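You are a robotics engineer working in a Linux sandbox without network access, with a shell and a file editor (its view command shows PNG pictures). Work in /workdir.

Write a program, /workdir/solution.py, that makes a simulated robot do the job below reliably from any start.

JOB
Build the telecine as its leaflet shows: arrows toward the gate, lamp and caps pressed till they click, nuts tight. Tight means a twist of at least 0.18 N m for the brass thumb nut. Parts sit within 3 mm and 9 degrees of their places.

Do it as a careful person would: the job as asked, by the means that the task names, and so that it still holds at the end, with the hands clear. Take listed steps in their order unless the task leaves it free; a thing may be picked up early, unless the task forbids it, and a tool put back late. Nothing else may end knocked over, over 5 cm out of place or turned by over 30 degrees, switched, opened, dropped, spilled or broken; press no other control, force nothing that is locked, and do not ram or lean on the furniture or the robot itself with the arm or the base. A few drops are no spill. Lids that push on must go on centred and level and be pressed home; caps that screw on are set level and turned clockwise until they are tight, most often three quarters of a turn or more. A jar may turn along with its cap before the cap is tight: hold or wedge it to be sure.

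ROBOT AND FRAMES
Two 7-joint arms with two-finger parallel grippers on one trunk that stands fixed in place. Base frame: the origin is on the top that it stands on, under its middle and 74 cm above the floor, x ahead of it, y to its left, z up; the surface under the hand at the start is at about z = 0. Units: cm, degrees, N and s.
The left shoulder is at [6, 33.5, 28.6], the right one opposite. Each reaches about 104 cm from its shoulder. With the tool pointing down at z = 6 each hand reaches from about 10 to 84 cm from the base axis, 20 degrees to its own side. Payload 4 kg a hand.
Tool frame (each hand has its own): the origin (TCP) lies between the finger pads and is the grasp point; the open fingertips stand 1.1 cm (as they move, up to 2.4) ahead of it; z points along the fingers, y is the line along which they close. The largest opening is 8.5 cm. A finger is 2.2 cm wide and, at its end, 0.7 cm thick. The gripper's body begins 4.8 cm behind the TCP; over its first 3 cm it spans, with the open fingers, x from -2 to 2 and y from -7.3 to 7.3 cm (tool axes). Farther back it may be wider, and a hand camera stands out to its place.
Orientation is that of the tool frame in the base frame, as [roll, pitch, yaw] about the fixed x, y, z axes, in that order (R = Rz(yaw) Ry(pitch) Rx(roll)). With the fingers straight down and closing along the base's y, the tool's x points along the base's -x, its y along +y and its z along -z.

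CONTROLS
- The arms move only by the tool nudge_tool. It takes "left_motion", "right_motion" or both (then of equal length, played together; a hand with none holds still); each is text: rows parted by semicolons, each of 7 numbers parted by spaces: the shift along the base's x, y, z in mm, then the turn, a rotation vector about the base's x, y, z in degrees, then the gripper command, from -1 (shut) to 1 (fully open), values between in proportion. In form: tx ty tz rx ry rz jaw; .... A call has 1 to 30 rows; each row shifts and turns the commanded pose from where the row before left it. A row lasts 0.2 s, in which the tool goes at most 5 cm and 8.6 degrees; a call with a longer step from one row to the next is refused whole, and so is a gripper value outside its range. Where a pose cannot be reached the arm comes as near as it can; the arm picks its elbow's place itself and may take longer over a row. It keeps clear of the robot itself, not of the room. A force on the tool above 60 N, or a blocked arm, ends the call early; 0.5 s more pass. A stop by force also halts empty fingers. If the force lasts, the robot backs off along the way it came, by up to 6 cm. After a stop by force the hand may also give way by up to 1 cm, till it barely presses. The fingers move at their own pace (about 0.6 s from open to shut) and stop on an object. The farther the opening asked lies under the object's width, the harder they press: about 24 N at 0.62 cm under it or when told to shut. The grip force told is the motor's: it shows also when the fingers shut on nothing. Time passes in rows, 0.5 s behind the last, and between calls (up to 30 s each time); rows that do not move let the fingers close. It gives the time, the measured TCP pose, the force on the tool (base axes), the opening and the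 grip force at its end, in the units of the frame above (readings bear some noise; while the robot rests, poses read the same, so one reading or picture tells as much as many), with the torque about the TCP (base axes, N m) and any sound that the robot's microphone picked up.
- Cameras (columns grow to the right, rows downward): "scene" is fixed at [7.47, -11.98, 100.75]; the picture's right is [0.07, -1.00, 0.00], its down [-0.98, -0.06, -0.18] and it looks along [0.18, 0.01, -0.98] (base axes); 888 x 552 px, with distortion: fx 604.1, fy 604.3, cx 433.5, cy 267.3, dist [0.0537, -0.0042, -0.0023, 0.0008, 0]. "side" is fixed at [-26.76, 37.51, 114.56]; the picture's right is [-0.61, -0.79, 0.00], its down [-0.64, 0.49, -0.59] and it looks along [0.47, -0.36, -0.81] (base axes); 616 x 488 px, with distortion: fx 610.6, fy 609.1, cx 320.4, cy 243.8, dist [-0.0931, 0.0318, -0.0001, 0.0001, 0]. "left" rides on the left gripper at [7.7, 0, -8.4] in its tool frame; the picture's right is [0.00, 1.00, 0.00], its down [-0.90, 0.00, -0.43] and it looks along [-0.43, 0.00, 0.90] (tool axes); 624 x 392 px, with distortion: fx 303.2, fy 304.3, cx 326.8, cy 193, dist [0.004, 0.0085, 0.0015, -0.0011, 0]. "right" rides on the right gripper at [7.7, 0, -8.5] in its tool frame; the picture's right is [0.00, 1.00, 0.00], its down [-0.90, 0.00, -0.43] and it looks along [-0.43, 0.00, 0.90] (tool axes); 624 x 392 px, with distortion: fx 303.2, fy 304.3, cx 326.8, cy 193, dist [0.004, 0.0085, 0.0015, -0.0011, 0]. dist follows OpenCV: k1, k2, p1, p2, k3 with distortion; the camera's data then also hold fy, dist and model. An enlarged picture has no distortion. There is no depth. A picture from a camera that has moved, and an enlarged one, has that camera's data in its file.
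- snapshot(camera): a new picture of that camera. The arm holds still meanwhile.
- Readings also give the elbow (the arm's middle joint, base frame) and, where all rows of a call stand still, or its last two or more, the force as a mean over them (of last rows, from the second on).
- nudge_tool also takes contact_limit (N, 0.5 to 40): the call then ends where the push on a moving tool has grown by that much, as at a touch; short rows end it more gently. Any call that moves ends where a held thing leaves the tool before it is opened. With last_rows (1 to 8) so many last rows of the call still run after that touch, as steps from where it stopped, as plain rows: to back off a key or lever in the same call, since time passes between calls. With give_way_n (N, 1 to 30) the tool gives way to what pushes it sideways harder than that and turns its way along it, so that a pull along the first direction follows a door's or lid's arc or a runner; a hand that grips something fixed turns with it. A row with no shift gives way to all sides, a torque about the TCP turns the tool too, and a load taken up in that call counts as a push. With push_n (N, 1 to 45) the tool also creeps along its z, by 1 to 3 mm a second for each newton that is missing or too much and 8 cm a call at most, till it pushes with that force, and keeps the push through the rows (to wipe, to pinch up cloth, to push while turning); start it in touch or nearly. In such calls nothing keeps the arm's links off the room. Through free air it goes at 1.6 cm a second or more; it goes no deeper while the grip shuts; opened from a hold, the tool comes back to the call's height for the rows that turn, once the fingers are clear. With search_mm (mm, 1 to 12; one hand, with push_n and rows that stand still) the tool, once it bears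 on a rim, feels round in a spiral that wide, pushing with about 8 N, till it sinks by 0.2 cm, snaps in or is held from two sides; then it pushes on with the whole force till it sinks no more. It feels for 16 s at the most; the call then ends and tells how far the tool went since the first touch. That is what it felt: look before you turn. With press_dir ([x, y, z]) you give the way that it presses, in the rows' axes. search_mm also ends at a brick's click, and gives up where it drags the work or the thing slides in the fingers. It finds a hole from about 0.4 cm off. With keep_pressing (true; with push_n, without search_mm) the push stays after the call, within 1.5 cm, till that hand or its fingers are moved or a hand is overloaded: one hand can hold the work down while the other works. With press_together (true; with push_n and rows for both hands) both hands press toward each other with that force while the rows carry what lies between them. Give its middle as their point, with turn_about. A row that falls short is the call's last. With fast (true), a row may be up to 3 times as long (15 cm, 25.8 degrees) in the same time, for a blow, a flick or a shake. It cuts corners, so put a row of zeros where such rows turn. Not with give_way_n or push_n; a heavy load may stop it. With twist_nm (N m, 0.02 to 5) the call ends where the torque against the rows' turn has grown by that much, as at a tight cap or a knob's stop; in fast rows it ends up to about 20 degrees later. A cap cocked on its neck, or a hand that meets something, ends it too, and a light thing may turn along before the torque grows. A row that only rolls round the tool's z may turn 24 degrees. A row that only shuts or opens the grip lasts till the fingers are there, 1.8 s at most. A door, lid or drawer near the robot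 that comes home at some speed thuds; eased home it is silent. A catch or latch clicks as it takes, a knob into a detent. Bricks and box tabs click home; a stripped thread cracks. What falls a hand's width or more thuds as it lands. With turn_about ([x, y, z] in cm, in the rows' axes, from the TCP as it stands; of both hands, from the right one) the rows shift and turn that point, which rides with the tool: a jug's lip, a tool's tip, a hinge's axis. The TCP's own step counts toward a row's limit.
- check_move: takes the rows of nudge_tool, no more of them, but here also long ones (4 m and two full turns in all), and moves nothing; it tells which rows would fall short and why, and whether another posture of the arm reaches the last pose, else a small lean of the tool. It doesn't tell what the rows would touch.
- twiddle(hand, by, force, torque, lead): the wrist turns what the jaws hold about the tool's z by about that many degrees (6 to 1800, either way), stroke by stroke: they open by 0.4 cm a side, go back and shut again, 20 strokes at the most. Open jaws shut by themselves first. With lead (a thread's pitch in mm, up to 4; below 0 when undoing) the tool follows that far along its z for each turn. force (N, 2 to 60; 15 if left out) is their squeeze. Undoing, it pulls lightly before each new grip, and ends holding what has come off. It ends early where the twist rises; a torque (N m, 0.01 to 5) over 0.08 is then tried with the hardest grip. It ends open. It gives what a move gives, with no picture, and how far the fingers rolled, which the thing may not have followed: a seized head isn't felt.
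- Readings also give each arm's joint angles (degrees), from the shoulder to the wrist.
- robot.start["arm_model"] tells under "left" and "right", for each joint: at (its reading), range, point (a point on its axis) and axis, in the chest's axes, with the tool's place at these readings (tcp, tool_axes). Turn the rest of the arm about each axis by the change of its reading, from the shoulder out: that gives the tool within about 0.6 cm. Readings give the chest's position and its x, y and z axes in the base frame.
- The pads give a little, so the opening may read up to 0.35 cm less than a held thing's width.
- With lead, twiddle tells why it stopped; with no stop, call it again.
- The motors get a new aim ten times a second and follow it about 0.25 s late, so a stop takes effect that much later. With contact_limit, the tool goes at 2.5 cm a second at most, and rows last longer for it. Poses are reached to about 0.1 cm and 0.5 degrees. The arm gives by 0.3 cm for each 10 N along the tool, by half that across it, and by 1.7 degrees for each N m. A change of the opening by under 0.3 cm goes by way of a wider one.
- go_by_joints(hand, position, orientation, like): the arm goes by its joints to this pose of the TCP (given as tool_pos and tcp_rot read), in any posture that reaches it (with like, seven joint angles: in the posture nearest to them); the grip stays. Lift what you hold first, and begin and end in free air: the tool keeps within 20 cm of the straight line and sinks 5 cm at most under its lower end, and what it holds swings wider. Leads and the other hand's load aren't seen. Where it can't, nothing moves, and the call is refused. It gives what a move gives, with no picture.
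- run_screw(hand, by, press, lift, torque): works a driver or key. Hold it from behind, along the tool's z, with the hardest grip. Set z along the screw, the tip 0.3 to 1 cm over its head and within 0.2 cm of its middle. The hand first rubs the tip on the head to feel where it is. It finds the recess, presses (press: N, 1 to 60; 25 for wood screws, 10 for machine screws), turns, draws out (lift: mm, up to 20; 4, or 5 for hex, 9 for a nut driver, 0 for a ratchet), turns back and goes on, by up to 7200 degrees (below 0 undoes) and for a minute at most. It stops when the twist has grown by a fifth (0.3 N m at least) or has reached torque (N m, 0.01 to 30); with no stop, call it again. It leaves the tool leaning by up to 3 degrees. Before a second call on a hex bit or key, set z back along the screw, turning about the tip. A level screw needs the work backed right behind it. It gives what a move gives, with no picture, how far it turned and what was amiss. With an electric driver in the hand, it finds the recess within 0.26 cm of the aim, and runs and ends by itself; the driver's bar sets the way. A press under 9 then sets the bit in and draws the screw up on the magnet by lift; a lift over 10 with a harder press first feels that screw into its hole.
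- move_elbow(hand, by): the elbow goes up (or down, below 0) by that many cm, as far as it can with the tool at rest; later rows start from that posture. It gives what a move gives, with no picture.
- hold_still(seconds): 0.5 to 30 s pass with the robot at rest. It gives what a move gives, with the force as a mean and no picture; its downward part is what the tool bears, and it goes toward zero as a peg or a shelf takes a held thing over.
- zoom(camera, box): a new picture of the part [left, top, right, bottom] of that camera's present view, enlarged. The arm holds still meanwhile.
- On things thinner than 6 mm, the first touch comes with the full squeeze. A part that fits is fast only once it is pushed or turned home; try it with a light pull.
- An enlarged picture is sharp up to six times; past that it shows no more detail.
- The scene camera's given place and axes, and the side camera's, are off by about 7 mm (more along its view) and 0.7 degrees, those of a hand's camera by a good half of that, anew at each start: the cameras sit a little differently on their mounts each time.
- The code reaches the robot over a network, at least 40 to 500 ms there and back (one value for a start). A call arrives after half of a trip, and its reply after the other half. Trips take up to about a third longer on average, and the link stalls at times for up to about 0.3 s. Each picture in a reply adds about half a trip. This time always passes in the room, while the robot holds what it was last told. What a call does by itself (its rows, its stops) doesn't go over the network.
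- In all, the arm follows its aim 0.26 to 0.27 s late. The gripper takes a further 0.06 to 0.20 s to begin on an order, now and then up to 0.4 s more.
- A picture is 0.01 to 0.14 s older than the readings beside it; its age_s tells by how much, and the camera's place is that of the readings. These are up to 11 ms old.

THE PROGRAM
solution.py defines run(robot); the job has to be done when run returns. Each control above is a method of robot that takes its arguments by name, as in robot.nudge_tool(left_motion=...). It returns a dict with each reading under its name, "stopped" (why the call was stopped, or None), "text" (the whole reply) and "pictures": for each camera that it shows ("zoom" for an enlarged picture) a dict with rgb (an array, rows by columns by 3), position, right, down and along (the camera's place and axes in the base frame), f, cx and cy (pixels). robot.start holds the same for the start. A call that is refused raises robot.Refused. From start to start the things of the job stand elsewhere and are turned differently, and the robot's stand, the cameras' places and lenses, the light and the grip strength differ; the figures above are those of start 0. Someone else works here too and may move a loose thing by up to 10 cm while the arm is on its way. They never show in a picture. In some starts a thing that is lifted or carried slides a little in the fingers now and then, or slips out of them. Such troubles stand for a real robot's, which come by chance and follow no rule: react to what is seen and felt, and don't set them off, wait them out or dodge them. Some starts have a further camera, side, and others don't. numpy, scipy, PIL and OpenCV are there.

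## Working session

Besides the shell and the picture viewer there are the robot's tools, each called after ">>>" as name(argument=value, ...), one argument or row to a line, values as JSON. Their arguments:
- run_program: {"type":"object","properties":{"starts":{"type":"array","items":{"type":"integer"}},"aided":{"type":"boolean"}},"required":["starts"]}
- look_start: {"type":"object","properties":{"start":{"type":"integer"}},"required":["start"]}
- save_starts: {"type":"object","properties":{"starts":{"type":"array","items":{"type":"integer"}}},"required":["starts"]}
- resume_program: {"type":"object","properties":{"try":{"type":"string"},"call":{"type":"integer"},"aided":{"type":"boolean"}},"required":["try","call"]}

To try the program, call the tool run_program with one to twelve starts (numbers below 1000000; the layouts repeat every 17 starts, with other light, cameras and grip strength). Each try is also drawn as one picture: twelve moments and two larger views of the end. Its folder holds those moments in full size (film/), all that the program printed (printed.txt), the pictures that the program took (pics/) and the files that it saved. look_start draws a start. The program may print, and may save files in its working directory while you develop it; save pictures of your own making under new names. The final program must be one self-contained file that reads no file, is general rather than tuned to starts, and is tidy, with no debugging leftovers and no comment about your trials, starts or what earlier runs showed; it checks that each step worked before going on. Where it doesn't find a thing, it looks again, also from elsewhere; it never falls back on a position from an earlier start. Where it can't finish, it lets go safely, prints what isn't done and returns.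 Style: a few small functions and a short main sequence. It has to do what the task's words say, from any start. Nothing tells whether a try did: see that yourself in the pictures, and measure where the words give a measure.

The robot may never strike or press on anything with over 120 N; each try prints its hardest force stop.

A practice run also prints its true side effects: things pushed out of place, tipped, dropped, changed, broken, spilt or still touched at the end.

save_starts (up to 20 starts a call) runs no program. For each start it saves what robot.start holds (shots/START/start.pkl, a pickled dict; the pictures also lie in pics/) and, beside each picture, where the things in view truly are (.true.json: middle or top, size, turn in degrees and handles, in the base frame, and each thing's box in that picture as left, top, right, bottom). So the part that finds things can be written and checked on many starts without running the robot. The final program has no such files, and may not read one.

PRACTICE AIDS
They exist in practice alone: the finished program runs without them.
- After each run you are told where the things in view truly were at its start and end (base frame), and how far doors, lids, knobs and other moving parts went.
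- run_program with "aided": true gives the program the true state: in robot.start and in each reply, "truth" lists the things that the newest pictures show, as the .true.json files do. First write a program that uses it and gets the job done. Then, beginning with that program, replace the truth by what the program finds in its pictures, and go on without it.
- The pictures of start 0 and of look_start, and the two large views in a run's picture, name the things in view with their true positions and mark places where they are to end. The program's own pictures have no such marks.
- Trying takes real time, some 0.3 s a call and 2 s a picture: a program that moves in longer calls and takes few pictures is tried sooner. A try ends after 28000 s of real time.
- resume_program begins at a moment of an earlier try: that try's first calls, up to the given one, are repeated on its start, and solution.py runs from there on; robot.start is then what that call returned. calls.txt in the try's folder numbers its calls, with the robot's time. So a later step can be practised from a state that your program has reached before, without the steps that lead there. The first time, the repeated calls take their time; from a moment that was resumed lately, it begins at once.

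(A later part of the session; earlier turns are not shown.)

>>> run_program(
  starts=[0,11,13],
)

```text
start 0: the program ran to its end; ended at 1209 s after 587 calls; force stops 0; side effects: none; picture: runs/012_start0/film.png
truly, at the start (base frame, cm): telecine base middle [31.5, -13.0, 4.1], turned -90.0 degrees; white guide roller middle [30.8, 21.0, 1.2], turned -135.0 degrees; orange cleaning roller middle [45.6, -26.5, 1.2], turned -94.0 degrees; steel sprocket middle [46.9, 2.3, 1.2], turned -160.0 degrees; white guide roller middle [17.2, -1.4, 1.2], turned 52.0 degrees; orange cleaning roller middle [17.0, -33.9, 1.2], turned 113.0 degrees; steel sprocket middle [24.9, 8.4, 1.2], turned -80.0 degrees; red film gate middle [31.0, 8.7, 2.0], turned 158.0 degrees; green lens block middle [49.0, -19.1, 1.6], turned 53.0 degrees; black roller cap middle [20.3, -14.8, 0.8], turned 121.0 degrees; brass thumb nut middle [40.7, 5.9, 0.7], turned -91.0 degrees; black roller cap middle [18.0, -26.8, 0.8], turned 2.0 degrees; brass thumb nut middle [49.4, 8.0, 0.7], turned -132.0 degrees; blue lamp block middle [38.2, -40.8, 1.6], turned 63.0 degrees; black trackball ring middle [42.0, 29.5, 0.9], turned 90.0 degrees; white trackball ring middle [33.0, 29.5, 0.9], turned 90.0 degrees
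truly, at the end (base frame, cm): telecine base middle [31.5, -13.0, 4.1], turned -90.0 degrees; white guide roller middle [26.0, -24.2, 5.7], turned -173.0 degrees; orange cleaning roller middle [35.7, -3.3, 5.7], turned -70.0 degrees; steel sprocket middle [29.7, -6.7, 5.7], turned 180.0 degrees; white guide roller middle [26.1, -1.7, 5.7], turned 38.0 degrees; orange cleaning roller middle [35.6, -22.7, 5.7], turned 28.0 degrees; steel sprocket middle [29.6, -19.3, 5.7], turned -90.0 degrees; red film gate middle [31.4, -13.0, 6.2], turned 90.0 degrees; green lens block middle [27.0, -13.0, 5.8], turned -91.0 degrees; black roller cap middle [35.7, -3.3, 7.8], turned 148.0 degrees; brass thumb nut middle [29.7, -6.7, 7.6], turned -120.0 degrees; black roller cap middle [35.7, -22.7, 7.8], turned 25.0 degrees; brass thumb nut middle [29.7, -19.3, 7.6], turned -179.0 degrees; blue lamp block middle [35.9, -13.0, 5.8], turned -90.0 degrees; tripod pan bar middle [23.1, -81.1, 37.6], turned to 0.0 degrees (shut -30.0, open 30.0); tripod pan base middle [25.0, -85.0, 32.0], turned to 0.0 degrees (shut -90.0, open 90.0)
truly, parts that move: tripod pan bar turns from -30 (shut) to 30 (open) degrees: 0 at the start, 0 to 0 on the way, 0 at the end; tripod pan base turns from -90 (shut) to 90 (open) degrees: 0 at the start, 0 to 0 on the way, 0 at the end
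   . l pick_up/move [30.5, 21.06, 2.56] [-179.7, 0.0, 52.8] F [0.2, -1.1, -0.5] w 3.47 0.0 
[563 1178]    . l pick_up/open [30.53, 21.05, 2.6] [-179.7, 0.0, 52.8] F [0.7, 0.1, 0.8] w 2.36 24.0 
[564 1179]    . l pick_up/move [30.59, 21.0, 15.07] [-180.0, -0.1, 52.8] F [0.3, -0.3, -0.4] w 2.3 23.7 
[565 1183]    . l swing/swing [26.03, -24.27, 15.01] [-180.0, 0.0, 14.8] F [0.3, -0.4, 0.8] w 2.3 23.7 q[ 71.  48.   0.  62.  -0.  70. -85.]
[567 1183]   deck 1 [ 31.35 -13.02   0.  ] y-90.0 t0.0 0.39 
[569 1183]   fit check_grip white guide roller 0.89 [ 26.04 -24.26  13.6 ] y-29.9 t0.5 up 1 d [-0.05 -0.01  0.01  0.23  0.61 -0.15]
[570 1187]    . l insert/move [25.98, -24.11, 11.03] [-179.8, 0.5, 14.8] F [-0.6, -0.4, 0.8] w 2.3 23.8 
[572 1187]   fit check_grip white guide roller 0.85 [ 25.99 -24.08   9.62] y-30.0 t-0.3 up 1 d [ 0.02 -0.01  0.01 -0.05 -0.48  0.02]
[573 1188]    . l insert/move [25.96, -24.12, 10.39] [-179.8, 0.0, 14.8] F [-0.4, 0.6, 0.4] w 2.3 24.0 
[574 1189]    . l settle/move [26.01, -24.17, 10.1] [-179.9, 0.0, 14.8] F [0.5, -0.7, -0.6] w 2.3 23.6 
[575 1190]    . l settle/move [25.91, -24.18, 10.29] [-179.9, 0.1, 14.8] F [-0.9, -1.1, -0.4] w 2.3 23.4 
[576 1191]    . l settle/move [25.93, -24.19, 10.15] [-179.9, 0.0, 14.8] F [0.4, -0.3, 0.4] w 2.3 23.4 
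[577 1192]    . l settle/move [25.93, -24.17, 10.3] [-179.9, 0.0, 14.8] F [0.3, -0.4, -0.7] w 2.3 23.4 
[578 1193]    . l settle/move [25.95, -24.18, 10.07] [-179.9, 0.0, 14.8] F [0.4, -0.5, 0.4] w 2.38 23.7 
[579 1194]    . l settle/move [25.95, -24.21, 10.2] [-179.9, 0.0, 14.8] F [0.1, 0.0, -0.6] w 2.38 24.3 
[580 1195]    . l settle/move [25.91, -24.23, 10.12] [-179.9, 0.0, 14.8] F [-0.5, -0.2, -0.2] w 2.38 23.5 
[581 1200]    . l insert/push [25.93, -24.29, 7.1] [180.0, 0.0, 14.8] F [0.4, 3.1, 7.0] w 2.38 23.6 
[582 1201]    . l let_go/open [25.92, -24.27, 7.08] [-179.9, 0.0, 14.8] F [0.1, 0.1, 0.0] w 3.25 0.1 
[583 1202]    . l let_go/move [25.89, -24.27, 9.2] [-179.9, 0.0, 14.8] F [0.9, 0.4, -0.6] w 3.25 0.1 
[584 1204]    . l let_go/move [26.01, -24.22, 14.68] [-179.9, 0.0, 14.8] F [-0.6, 0.7, 0.2] w 3.25 0.1 
[586 1204]   fit is_seated white guide roller 0.77 [ 25.95 -24.19   5.7 ] y-90.2 t0.0 up 1 d [-0.    0.02  0.    0.    0.   -0.2 ]
[586 1204] DONE white guide roller (11.2, -5.4, 5.7, 0)
[587 1209]    . l swing/swing [34.99, 46.55, 44.98] [179.9, 0.2, 115.2] F [0.0, 0.6, -1.9] w 3.25 0.0 q[-19.   1.   7.  79.  -0. 100. -90.]
The telecine is built.
[587 1209] END wall 1470 cpu 51

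start 11: the program ran to its end; ended at 713 s after 299 calls; force stops 0; side effects: none; picture: runs/012_start11/film.png
truly, at the start (base frame, cm): telecine base middle [31.5, -3.0, 4.1], turned -90.0 degrees; white guide roller middle [12.2, 2.4, 1.2], turned -158.0 degrees; orange cleaning roller middle [46.0, -2.0, 1.2], turned 118.0 degrees; steel sprocket middle [45.9, 21.6, 1.2], turned -118.0 degrees; white guide roller middle [16.7, 18.5, 1.2], turned 179.0 degrees; orange cleaning roller middle [14.5, -3.8, 1.2], turned 102.0 degrees; steel sprocket middle [25.1, 29.2, 1.2], turned -53.0 degrees; red film gate middle [34.5, 25.0, 2.0], turned 144.0 degrees; green lens block middle [17.7, -29.5, 1.6], turned 79.0 degrees; black roller cap middle [23.9, -23.3, 0.8], turned -61.0 degrees; brass thumb nut middle [29.1, 22.6, 0.7], turned 84.0 degrees; black roller cap middle [28.3, -22.2, 0.8], turned 16.0 degrees; brass thumb nut middle [41.9, 31.1, 0.7], turned -46.0 degrees; blue lamp block middle [15.1, -11.4, 1.6], turned 145.0 degrees; telecine leaflet middle [62.0, 2.1, 13.3], turned -96.0 degrees; black trackball ring middle [42.0, 39.5, 0.9], turned 90.0 degrees
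truly, at the end (base frame, cm): telecine base middle [31.5, -3.0, 4.1], turned -90.0 degrees; white guide roller middle [12.2, 2.4, 1.2], turned -158.0 degrees; orange cleaning roller middle [46.0, -2.0, 1.2], turned 118.0 degrees; steel sprocket middle [29.7, 3.3, 5.7], turned -180.0 degrees; white guide roller middle [16.7, 18.5, 1.2], turned 179.0 degrees; orange cleaning roller middle [14.5, -3.8, 1.2], turned 102.0 degrees; steel sprocket middle [29.7, -9.3, 5.7], turned -90.0 degrees; red film gate middle [34.5, 25.0, 2.0], turned 144.0 degrees; green lens block middle [17.7, -29.5, 1.6], turned 79.0 degrees; black roller cap middle [23.9, -23.3, 0.8], turned -61.0 degrees; brass thumb nut middle [29.7, 3.3, 7.6], turned 31.0 degrees; black roller cap middle [28.3, -22.2, 0.8], turned 16.0 degrees; brass thumb nut middle [29.7, -9.3, 7.6], turned -118.0 degrees; blue lamp block middle [15.1, -11.4, 1.6], turned 145.0 degrees; white trackball ring middle [33.0, 39.5, 0.9], turned 90.0 degrees; black trackball ring middle [42.0, 39.5, 0.9], turned 90.0 degrees
truly, parts that move: tripod pan bar turns from -30 (shut) to 30 (open) degrees: 0 at the start, 0 to 0 on the way, 0 at the end
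4.55 25.    2.  ] y53.6 t0.0 up 1
Trying again: no hand can take the red film gate.
[282 703]    . l recover/move [34.52, 24.92, 15.03] [179.9, 0.0, -104.8] F [-0.2, 0.7, 0.4] w 5.03 0.0 
[283 704]    . l recover/move [34.52, 24.92, 15.03] [179.9, 0.0, -104.8] F [0.4, -0.1, -0.7] w 5.03 0.1 
[284 704]     things pla(35,25,1.9) red!(35,25,2.5) ora(46,-2,4.1) ora(14,-4,4.0) gre(18,-30,2.8) blu(15,-12,2.7) pla(28,-22,1.9) pla(33,39,5.9) pla(24,-23,2.0) pla(24,39,5.9) pla(17,19,2.6) pla(12,2,2.6)
[285 705]    . l swing/swing [34.53, 25.06, 15.0] [179.9, 0.0, -104.8] F [0.9, 0.3, -0.3] w 5.03 0.1 q[ 14.  12.  -2. 126.   0.  41.  89.]
[287 706]    . l inspect/open [34.53, 25.05, 15.0] [179.9, 0.0, -104.8] F [-0.1, 0.3, 0.2] w 5.03 0.0 
[288 706]     things pla(35,25,1.9) red!(35,25,2.5) ora(46,-2,4.1) ora(14,-4,4.0) gre(18,-30,2.8) blu(15,-12,2.7) pla(28,-22,1.9) pla(24,-23,2.0) pla(17,19,2.6) pla(12,2,2.6) pla(42,39,5.4)
[289 706]   fit identify red film gate 0.96 [34.54 25.    2.  ] y53.8 t0.0 up 1
Trying again: no hand can take the red film gate.
[290 708]    . l recover/move [34.53, 25.05, 15.0] [179.9, 0.0, -104.8] F [0.6, -0.1, 0.4] w 5.03 0.1 
[291 709]    . l recover/move [34.53, 25.05, 15.0] [179.9, 0.0, -104.8] F [-0.2, 0.2, 0.2] w 5.03 0.1 
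[292 709]     things pla(35,25,1.9) red!(35,25,2.5) ora(46,-2,4.1) ora(14,-4,4.0) gre(18,-30,3.0) blu(15,-12,2.7) pla(28,-22,1.9) pla(33,39,5.9) pla(24,-23,2.0) pla(24,40,5.9) pla(17,19,2.6) pla(12,2,2.6)
[293 710]    . l swing/swing [34.53, 25.05, 15.0] [179.9, 0.0, -104.8] F [0.9, 0.8, 0.8] w 5.03 0.1 q[ 14.  12.  -2. 126.   0.  41.  89.]
[295 711]    . l inspect/open [34.53, 25.05, 15.0] [179.9, 0.0, -104.8] F [0.4, -0.3, -0.7] w 5.03 0.1 
[296 711]     things pla(35,25,1.9) red!(35,25,2.5) ora(46,-2,4.1) ora(14,-4,4.0) gre(18,-30,3.0) blu(15,-12,2.7) pla(28,-22,1.9) pla(24,-23,2.0) pla(17,19,2.6) pla(12,2,2.6) pla(42,39,5.4)
[297 711]   fit identify red film gate 0.93 [34.54 25.    2.  ] y53.6 t0.0 up 1
Trying again: no hand can take the red film gate.
[298 713]    . l recover/move [34.53, 25.05, 15.0] [179.9, 0.0, -104.8] F [0.4, 0.1, -0.3] w 5.03 0.1 
[299 713]    . l recover/move [34.53, 25.05, 15.0] [179.9, 0.0, -104.8] F [0.6, 0.4, 0.5] w 5.03 0.1 
Stopped: the red film gate could not be fitted. Not done: red film gate, green lens block, blue lamp block, orange cleaning roller, orange cleaning roller, black roller cap, black roller cap, white guide roller, white guide roller.
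[299 713] END wall 802 cpu 31

start 13: the program ran to its end; ended at 1914 s after 439 calls; force stops 0; side effects: none; picture: runs/012_start13/film.png
truly, at the start (base frame, cm): telecine base middle [31.5, -3.0, 4.1], turned -90.0 degrees; white guide roller middle [29.3, 28.9, 1.2], turned -12.0 degrees; orange cleaning roller middle [11.8, 1.8, 1.2], turned -159.0 degrees; steel sprocket middle [19.5, 16.2, 1.2], turned -178.0 degrees; white guide roller middle [19.1, 22.9, 1.2], turned 91.0 degrees; orange cleaning roller middle [46.1, 3.8, 1.2], turned -2.0 degrees; steel sprocket middle [44.3, 18.2, 1.2], turned -178.0 degrees; red film gate middle [43.3, -7.8, 2.0], turned 96.0 degrees; green lens block middle [46.0, -19.1, 1.6], turned 12.0 degrees; black roller cap middle [34.3, -31.0, 0.8], turned 103.0 degrees; brass thumb nut middle [19.1, 6.5, 0.7], turned -175.0 degrees; black roller cap middle [41.8, -23.7, 0.8], turned -31.0 degrees; brass thumb nut middle [35.9, 15.1, 0.7], turned -129.0 degrees; blue lamp block middle [18.3, -11.7, 1.6], turned -83.0 degrees; black trackball ring middle [42.0, 39.5, 0.9], turned 90.0 degrees; white trackball ring middle [33.0, 39.5, 0.9], turned 90.0 degrees
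truly, at the end (base frame, cm): telecine base middle [31.5, -3.0, 4.1], turned -90.0 degrees; white guide roller middle [29.3, 28.9, 1.2], turned -12.0 degrees; orange cleaning roller middle [11.8, 1.8, 1.2], turned -159.0 degrees; steel sprocket middle [29.7, 3.3, 5.7], turned 174.0 degrees; white guide roller middle [19.1, 22.9, 1.2], turned 91.0 degrees; orange cleaning roller middle [46.1, 3.8, 1.2], turned -2.0 degrees; steel sprocket middle [29.7, -9.3, 5.7], turned 180.0 degrees; red film gate middle [43.3, -7.8, 2.0], turned 96.0 degrees; green lens block middle [46.0, -19.1, 1.6], turned 12.0 degrees; black roller cap middle [34.3, -31.0, 0.8], turned 103.0 degrees; brass thumb nut middle [29.7, 3.4, 7.6], turned -74.0 degrees; black roller cap middle [41.8, -23.7, 0.8], turned -31.0 degrees; brass thumb nut middle [35.9, 15.1, 0.7], turned -129.0 degrees; blue lamp block middle [18.3, -11.7, 1.6], turned -83.0 degrees; telecine leaflet middle [64.5, 3.4, 13.3], turned -92.0 degrees; white trackball ring middle [33.0, 39.5, 0.9], turned 90.0 degrees
6
[419 1832]    . l tighten/move [29.66, 3.36, 15.0] [-179.5, 0.2, -164.6] F [-0.2, 1.2, 0.4] w 3.83 0.1 
[420 1835]    . l swing/swing [29.66, 3.33, 15.01] [-180.0, 0.1, -135.1] F [0.7, 1.0, -0.3] w 3.83 0.0 q[ 49.  21.  -3. 113.   2.  46.  82.]
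[422 1837]    . l tighten/open [29.67, 3.33, 15.02] [-179.9, 0.1, -135.2] F [-0.5, -0.9, 0.4] w 3.55 0.1 
[423 1840]    . l tighten/move [29.69, 3.26, 9.93] [180.0, 0.1, -135.2] F [0.0, -0.3, -1.0] w 3.55 0.1 
[424 1840]    . l settle/move [29.61, 3.26, 9.7] [-179.9, 0.1, -135.2] F [0.1, -0.3, -0.4] w 3.55 0.1 
[425 1841]    . l settle/move [29.62, 3.25, 9.81] [-179.9, 0.1, -135.2] F [0.0, 0.1, -0.6] w 3.55 0.1 
[426 1842]    . l settle/move [29.63, 3.25, 9.69] [-179.9, 0.1, -135.2] F [-1.2, 0.4, -0.1] w 3.55 0.1 
[427 1843]    . l settle/move [29.63, 3.3, 9.83] [-179.9, 0.1, -135.2] F [0.0, 1.0, 1.1] w 3.55 0.1 
[428 1844]    . l settle/move [29.68, 3.37, 9.73] [-179.9, 0.1, -135.2] F [0.5, 0.3, -0.1] w 3.55 0.1 
[429 1845]    . l settle/move [29.61, 3.25, 9.86] [-179.9, 0.1, -135.2] F [0.5, -0.3, -0.3] w 3.55 0.0 
[430 1846]    . l settle/move [29.66, 3.39, 9.72] [-179.9, 0.1, -135.2] F [0.3, -1.0, 0.0] w 3.55 0.1 
[431 1847]    . l settle/move [29.66, 3.38, 9.73] [-179.9, 0.1, -135.2] F [-0.8, 0.1, 0.5] w 3.55 0.0 
[432 1848]    . l settle/move [29.67, 3.37, 9.62] [-179.9, 0.1, -135.2] F [0.2, 1.2, -1.2] w 3.55 0.1 
[433 1849]    . l settle/move [29.64, 3.39, 9.82] [-179.9, 0.1, -135.2] F [0.8, -0.4, 0.3] w 3.55 0.1 
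[434 1850]    . l settle/move [29.65, 3.37, 9.66] [-179.9, 0.1, -135.2] F [0.1, 0.1, -0.7] w 3.55 0.1 
[435 1851]    . l settle/move [29.66, 3.35, 9.88] [-179.9, 0.1, -135.2] F [-0.3, 1.2, -0.6] w 3.55 0.1 
[436 1911]    . l tighten/twiddle [29.64, 3.32, 9.83] [179.9, 0.4, -135.6] F [-0.3, -0.7, 0.0] w 3.84 0.0  fingers rolled: 720.0 strokes: 6
[437 1912]    . l tighten/move [29.58, 3.35, 15.0] [-180.0, 0.4, -135.6] F [-0.1, 0.0, 0.3] w 3.84 0.0 
Trying again: the brass thumb nut does not get tight.
[438 1913]    . l recover/move [29.56, 3.32, 14.93] [179.9, 0.4, -135.6] F [0.3, -0.6, -0.5] w 3.84 0.0 
[439 1914]    . l recover/move [29.56, 3.32, 14.94] [179.9, 0.4, -135.6] F [0.3, 0.0, 0.2] w 3.84 0.1 
Stopped: the brass thumb nut could not be fitted. Not done: brass thumb nut, brass thumb nut, red film gate, green lens block, blue lamp block, orange cleaning roller, orange cleaning roller, black roller cap, black roller cap, white guide roller, white guide roller.
[439 1914] END wall 2046 cpu 30
```

```bash
cd /workdir && grep -h -E "twiddle" runs/012_start*/printed.txt | cut -c1-190 | head -14; grep -h "pick_up/open" runs/012_start1[13]/printed.txt | cut -c1-150 | awk 'NR%2==0' | head -8; grep -E "push|wiggle|Trying|REFUSED|CHECK|NOT|PLAN|deck|is_seated" runs/012_start0/printed.txt | cut -c1-170
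```

```text
[131 268]    . r tighten/twiddle [29.71, -6.69, 9.84] [-180.0, 0.5, -174.9] F [-0.2, -0.3, -0.2] w 3.82 0.0  fingers rolled: 1030.0 strokes: 6
[142 344]    . r tighten/twiddle [29.68, -6.67, 9.56] [-179.8, 0.4, -59.8] F [-0.4, -1.4, -0.6] w 3.83 0.0  fingers rolled: 720.0 strokes: 6
[149 395]    . r tighten/twiddle [29.69, -6.67, 9.54] [-179.9, -0.4, -62.4] F [0.2, -0.5, 0.1] w 3.97 0.1 q[ 68.  27.  27. 122. -19.  36. -90.] fingers rolled: 425.0 strokes: 5 stopped: the 
[190 506]    . r tighten/twiddle [29.67, -19.25, 10.12] [180.0, 0.4, 134.9] F [0.5, 0.1, -0.3] w 3.85 0.1  fingers rolled: 870.0 strokes: 6
[202 605]    . r tighten/twiddle [29.65, -19.27, 9.5] [180.0, 0.1, -74.9] F [-0.5, 0.8, -0.8] w 3.79 0.1  fingers rolled: 720.0 strokes: 6
[215 678]    . r tighten/twiddle [29.64, -19.26, 9.53] [179.6, 0.6, -31.6] F [0.0, 0.5, -0.1] w 3.84 0.0 q[ 68.  24.  51. 136. -34.  34. -22.] fingers rolled: 578.0 strokes: 6 stopped: the t
[144 274]    . l tighten/twiddle [29.69, 3.32, 9.88] [179.7, 0.3, 84.9] F [0.2, -0.5, -0.5] w 3.88 0.0  fingers rolled: 980.0 strokes: 6
[163 377]    . l tighten/twiddle [29.67, 3.27, 9.72] [179.5, -0.1, -165.6] F [0.1, -0.7, -0.9] w 3.88 0.2  fingers rolled: 720.0 strokes: 6
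[176 434]    . l tighten/twiddle [29.69, 3.3, 9.65] [179.7, 0.1, 148.9] F [-0.3, -0.3, 0.2] w 3.94 0.0 q[ 18.  38. -50. 115.  41.  46. 120.] fingers rolled: 461.0 strokes: 5 stopped: the twi
[215 534]    . l tighten/twiddle [29.67, -9.31, 9.94] [179.4, -0.1, 89.4] F [-0.7, 0.8, 0.4] w 3.97 0.0  fingers rolled: 840.0 strokes: 6
[225 608]    . l tighten/twiddle [29.69, -9.3, 9.56] [180.0, 0.6, -165.3] F [-1.5, 1.0, -0.8] w 3.87 0.1  fingers rolled: 720.0 strokes: 6
[232 672]    . l tighten/twiddle [29.67, -9.29, 9.5] [179.6, 0.2, -178.2] F [-0.6, -0.5, 0.1] w 3.84 0.0 q[ 40.  43. -35.  94.  30.  52.  92.] fingers rolled: 621.0 strokes: 6 stopped: the t
[203 429]    . l tighten/twiddle [29.73, 3.37, 10.32] [-179.5, -0.5, 89.5] F [0.3, -0.5, -0.4] w 2.49 0.0  fingers rolled: 1020.0 strokes: 6
[211 503]    . l tighten/twiddle [29.64, 3.28, 9.74] [-179.8, 0.2, -165.2] F [0.1, 0.2, 0.5] w 3.84 0.0  fingers rolled: 720.0 strokes: 6
[41 96]    . l pick_up/open [46.02, 21.57, 2.72] [-179.8, 0.1, 76.9] F [-0.6, 0.4, 0.5] w 0.0 12.4 
[53 106]    . l pick_up/open [39.84, 18.01, 14.98] [179.9, 0.1, 73.3] F [0.4, 0.3, 0.3] w 4.1 0.0 
[83 141]    . l pick_up/open [26.35, 28.24, 15.01] [-179.9, 10.0, -37.8] F [0.1, 0.3, -0.4] w 4.07 0.0 
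[115 179]    . l pick_up/open [29.12, 22.55, 15.01] [179.9, 0.0, 15.1] F [0.5, -0.3, -0.4] w 3.59 0.0 
[188 443]    . l pick_up/open [41.99, 31.04, 14.96] [-180.0, -0.2, -97.3] F [0.4, -0.7, 0.3] w 3.62 0.0 
[28 72]    . r pick_up/open [19.51, 16.17, 15.01] [-179.9, -0.2, -13.4] F [0.4, 0.1, 0.0] w 4.14 0.0 
[71 145]    . l pick_up/open [44.25, 18.15, 15.03] [179.9, -0.1, 46.9] F [1.0, 0.3, 0.4] w 4.1 0.1 
[87 164]    . l pick_up/open [42.64, 19.39, 14.97] [180.0, -0.1, 52.0] F [-0.1, -0.1, -0.7] w 4.07 0.1 
[4 26]   deck 1 [ 31.93 -13.45   0.  ] y-89.7 t0.0 0.99 [ 0.  0. -0.  0.  0.  0.]
[14 46]   deck 1 [ 31.32 -13.42   0.  ] y-89.5 t0.0 0.42 
[14 46]   deck 1 [ 31.32 -13.42   0.  ] y-89.5 t0.0 0.42 
[14 46]   deck 1 [ 31.37 -13.45   0.  ] y-89.6 t0.0 0.40 
[14 46]   deck 1 [ 31.37 -13.45   0.  ] y-89.6 t0.0 0.40 
[14 46]   deck 1 [ 31.37 -13.45   0.  ] y-89.6 t0.0 0.39 
[14 46]   deck 1 [ 31.85 -13.31   0.  ] y-89.5 t0.0 0.40 
[14 46]   deck 1 [ 31.74 -12.5    0.  ] y-89.6 t0.0 0.41 
[14 46]   deck 5 [ 31.49 -13.03   0.  ] y-90.0 t0.0 0.76 [-0.35  0.19 -0.6  -0.   -0.15  0.38]
[17 58]   deck 1 [ 31.49 -13.03   0.  ] y-90.0 t0.0 0.99 [ 0.36 -0.33 -0.06 -0.25 -0.21 -0.05]
[25 66]  PLAN steel sprocket right [46.94  2.25  2.73] y-55.1 t0.0 -> None
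[36 82]   deck 1 [ 31.5  -13.03   0.  ] y-90.0 t0.0 0.39 
[44 93]    . r insert/push [29.75, -6.78, 7.25] [179.9, -0.1, -75.4] F [0.2, -1.0, 5.6] w 3.07 23.6 
[49 97]   fit is_seated steel sprocket 0.83 [29.72 -6.77  5.7 ] y-90.2 t0.0 up 1 d [ 0.01 -0.04 -0.    0.    0.   -0.15]
[55 102]  PLAN steel sprocket right [24.91  8.42  2.73] y24.6 t0.0 -> None
[66 120]   deck 1 [ 31.5  -13.01   0.  ] y-90.0 t0.0 0.76 
[74 132]    . r insert/push [29.56, -19.29, 7.22] [-180.0, 0.2, 15.0] F [2.6, -1.5, 5.8] w 3.1 24.4 
[79 136]   fit is_seated steel sprocket 0.77 [ 29.7  -19.27   5.7 ] y-90.2 t0.0 up 1 d [-0.    0.04 -0.    0.    0.   -0.19]
[85 142]  PLAN brass thumb nut right [49.43  7.95  2.71] y141.7 t0.0 -> None
Trying again: the fingers missed the brass thumb nut.
[101 167]  PLAN brass thumb nut right [40.7   5.87  2.71] y143.9 t0.0 -> None
[112 183]   deck 1 [ 31.47 -13.02   0.  ] y-89.9 t0.0 0.56 
[120 192]    . r insert/push [29.69, -6.68, 10.23] [179.9, -0.6, 134.7] F [-1.9, 0.0, 6.8] w 2.51 23.9 
[152 396]   fit is_seated brass thumb nut 0.82 [29.71 -6.74  7.6 ] y-90.0 t0.0 up 1 d [ 0.05 -0.02  0.    0.    0.   -0.1 ]
[158 401]  PLAN brass thumb nut right [42.91 12.06  2.71] y-59.7 t0.0 -> None
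[169 418]   deck 1 [ 31.5  -13.02   0.  ] y-90.0 t0.0 0.55 
[181 431]    . r insert/push [29.68, -19.2, 10.0] [179.7, -0.5, -74.7] F [0.5, -1.2, 5.9] w 2.55 23.6 
[218 679]   fit is_seated brass thumb nut 0.77 [ 29.69 -19.34   7.6 ] y-89.1 t0.0 up 1 d [-0.01 -0.01  0.    0.    0.    0.82]
[224 685]  PLAN red film gate right [31.02  8.75  4.3 ] y-21.8 t0.0 -> None
[235 703]   deck 1 [ 31.47 -13.     0.  ] y-90.1 t0.0 0.40 
[245 714]    . r insert/push [31.52, -12.68, 8.87] [179.7, -5.2, -90.3] F [-0.2, -4.2, 5.5] w 1.42 23.3 
[246 726]    . r insert/push [31.41, -12.8, 8.61] [-179.7, -5.2, -90.4] F [0.8, -1.4, -0.6] w 1.42 23.8 q[  45.   26.    4.  124.    4.   34. -135.] the right tool went s
[247 727]    . r insert/push [31.42, -12.8, 8.6] [-179.7, -5.0, -90.4] F [-0.3, -1.3, 5.7] w 1.42 23.7 
[252 731]   fit is_seated red film gate 0.76 [ 31.4  -11.96   6.2 ] y0.1 t0.0 up 1 d [-0.07  1.04 -0.    0.    0.    0.2 ]
NOT SEATED?
[258 737]  PLAN green lens block right [ 49.03 -19.16   3.56] y143.3 t0.0 -> None
[270 771]   deck 1 [ 31.46 -13.03   0.  ] y-90.1 t0.0 0.63 
[289 791]    . r insert/push [26.99, -12.97, 7.76] [-179.9, 0.4, -0.7] F [0.7, -1.8, 8.2] w 2.58 23.8 
[294 795]   fit is_seated green lens block 0.90 [ 27.09 -13.01   5.8 ] y-90.8 t0.0 up 1 d [ 0.03  0.02  0.    0.    0.   -0.68]
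[300 801]  PLAN blue lamp block right [ 38.24 -40.86   3.49] y-27.0 t0.0 -> None
[311 823]   deck 1 [ 31.46 -13.03   0.  ] y-90.0 t0.0 0.73 
[319 832]    . r insert/push [35.85, -13.01, 7.81] [179.9, -0.2, -179.9] F [-1.8, -0.7, 6.5] w 3.41 23.7  heard: snap
[327 845]    . r press_home/push [35.87, -13.14, 9.83] [179.9, -0.1, 150.0] F [-2.2, -2.1, 13.2] w 0.01 14.6 
[331 848]   fit is_seated blue lamp block 0.87 [ 35.85 -13.     5.8 ] y90.1 t0.0 up 1 d [-0.01  0.03 -0.    0.    0.    0.11]
[337 852]  PLAN orange cleaning roller right [ 45.56 -26.48   2.76] y127.7 t0.0 -> None
[348 868]   deck 1 [ 31.46 -13.03   0.  ] y-90.0 t0.0 0.63 
[360 882]    . r insert/push [35.74, -3.34, 7.28] [179.6, 0.8, 149.9] F [-4.0, 0.0, 6.7] w 3.76 24.7 
[365 887]   fit is_seated orange cleaning roller 0.84 [35.7  -3.31  5.7 ] y-91.2 t0.0 up 1 d [ 0.03  0.02 -0.    0.    0.   -1.15]
[371 895]  PLAN orange cleaning roller right [ 17.78 -33.9    3.01] y0.5 t-30.0 -> [32.   9.5  1.2] y-45.0 t0.0
[383 926]    . r put_down/push [32.58, 9.0, 3.07] [179.6, 30.1, -45.7] F [-0.5, 0.2, 3.7] w 3.71 23.5 
[392 934]  PLAN orange cleaning roller right [32.07  9.5   2.76] y-1.7 t0.0 -> None
[403 950]   deck 1 [ 31.48 -13.05   0.  ] y-90.1 t0.0 0.34 
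[415 965]    . r insert/push [35.7, -22.75, 7.11] [179.9, 0.6, -44.6] F [-1.1, -0.4, 8.4] w 3.81 24.0 
[420 969]   fit is_seated orange cleaning roller 0.75 [ 35.65 -22.71   5.7 ] y-88.9 t0.0 up 1 d [-0.01  0.04 -0.    0.    0.    1.2 ]
[426 974]  PLAN black roller cap left [ 20.25 -14.84   2.79] y0.4 t0.0 -> None
[437 1003]   deck 1 [ 31.68 -12.51   0.  ] y-90.5 t0.0 0.34 
[437 1003]   deck 1 [ 31.68 -12.51   0.  ] y-90.5 t0.0 0.34 
[437 1003]   deck 1 [ 31.28 -12.38   0.  ] y-90.5 t0.0 0.49 
[437 1003]   deck 1 [ 31.28 -12.38   0.  ] y-90.5 t0.0 0.49 
[437 1003]   deck 1 [ 29.78 -10.26   0.  ] y-107.4 t0.0 0.06 
[437 1003]   deck 1 [ 28.65 -13.23   0.  ] y-78.1 t0.0 0.06 
[437 1003]   deck 1 [ 27.75 -14.45   0.  ] y-73.7 t0.0 0.07 
[437 1003]   deck 1 [ 30.94 -13.56   0.  ] y-90.5 t0.0 0.69 
[437 1003]   deck 5 [ 31.35 -13.02   0.  ] y-90.0 t0.0 0.54 [-0.27 -0.46 -0.37  0.1   0.03 -0.42]
[448 1019]   deck 1 [ 31.38 -13.04   0.  ] y-90.0 t0.0 0.42 
[456 1028]    . l insert/push [35.77, -3.29, 9.89] [-179.8, 3.4, 29.6] F [-0.3, 3.6, 5.3] w 1.69 23.3  heard: snap
[464 1039]    . l press_home/push [35.64, -3.45, 10.95] [179.8, 0.0, 29.9] F [-1.9, 3.5, 16.4] w 0.0 14.2 
[468 1041]   fit is_seated black roller cap 0.66 [35.78 -3.17  7.9 ] y-89.4 t0.0 up 1 d [0.2  0.17 0.   0.   0.   0.57]
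NOT SEATED?
[474 1046]  PLAN black roller cap left [ 17.95 -26.79   2.79] y-7.6 t0.0 -> None
[485 1062]   deck 1 [ 31.36 -13.01   0.  ] y-90.0 t0.0 0.41 
[493 1070]    . l insert/push [35.77, -22.71, 9.87] [-179.8, 3.4, 15.3] F [0.7, 1.3, 7.4] w 1.67 23.4 
[502 1089]    . r press_home/push [35.54, -22.66, 10.95] [-179.7, -0.2, -60.3] F [-0.7, -1.3, 13.8] w 0.0 14.0  heard: snap
[506 1091]   fit is_seated black roller cap 0.70 [ 35.76 -22.92   7.9 ] y-89.1 t0.0 up 1 d [ 0.2  -0.21  0.    0.    0.    0.91]
NOT SEATED?
[512 1097]  PLAN white guide roller right [17.25 -1.46  2.62] y-0.7 t0.0 -> None
[523 1112]   deck 1 [ 31.49 -13.04   0.  ] y-90.1 t0.0 0.35 
[531 1123]    . r insert/push [26.07, -1.75, 7.1] [179.9, 0.3, -15.3] F [-0.9, -2.1, 8.1] w 2.29 23.7 
[536 1127]   fit is_seated white guide roller 0.71 [26.1  -1.77  5.7 ] y-89.6 t0.0 up 1 d [-0.01  0.06  0.    0.    0.    0.48]
[542 1132]  PLAN white guide roller right [31.08 19.36  2.61] y83.2 t50.0 -> [20.   8.   1.2] y105.0 t0.0
Trying again: the white guide roller is not where it was.
[555 1158]  PLAN white guide roller left [30.81 20.99  2.62] y53.2 t0.0 -> None
[567 1183]   deck 1 [ 31.35 -13.02   0.  ] y-90.0 t0.0 0.39 
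[581 1200]    . l insert/push [25.93, -24.29, 7.1] [180.0, 0.0, 14.8] F [0.4, 3.1, 7.0] w 2.38 23.6 
[586 1204]   fit is_seated white guide roller 0.77 [ 25.95 -24.19   5.7 ] y-90.2 t0.0 up 1 d [-0.    0.02  0.    0.    0.   -0.2 ]
```

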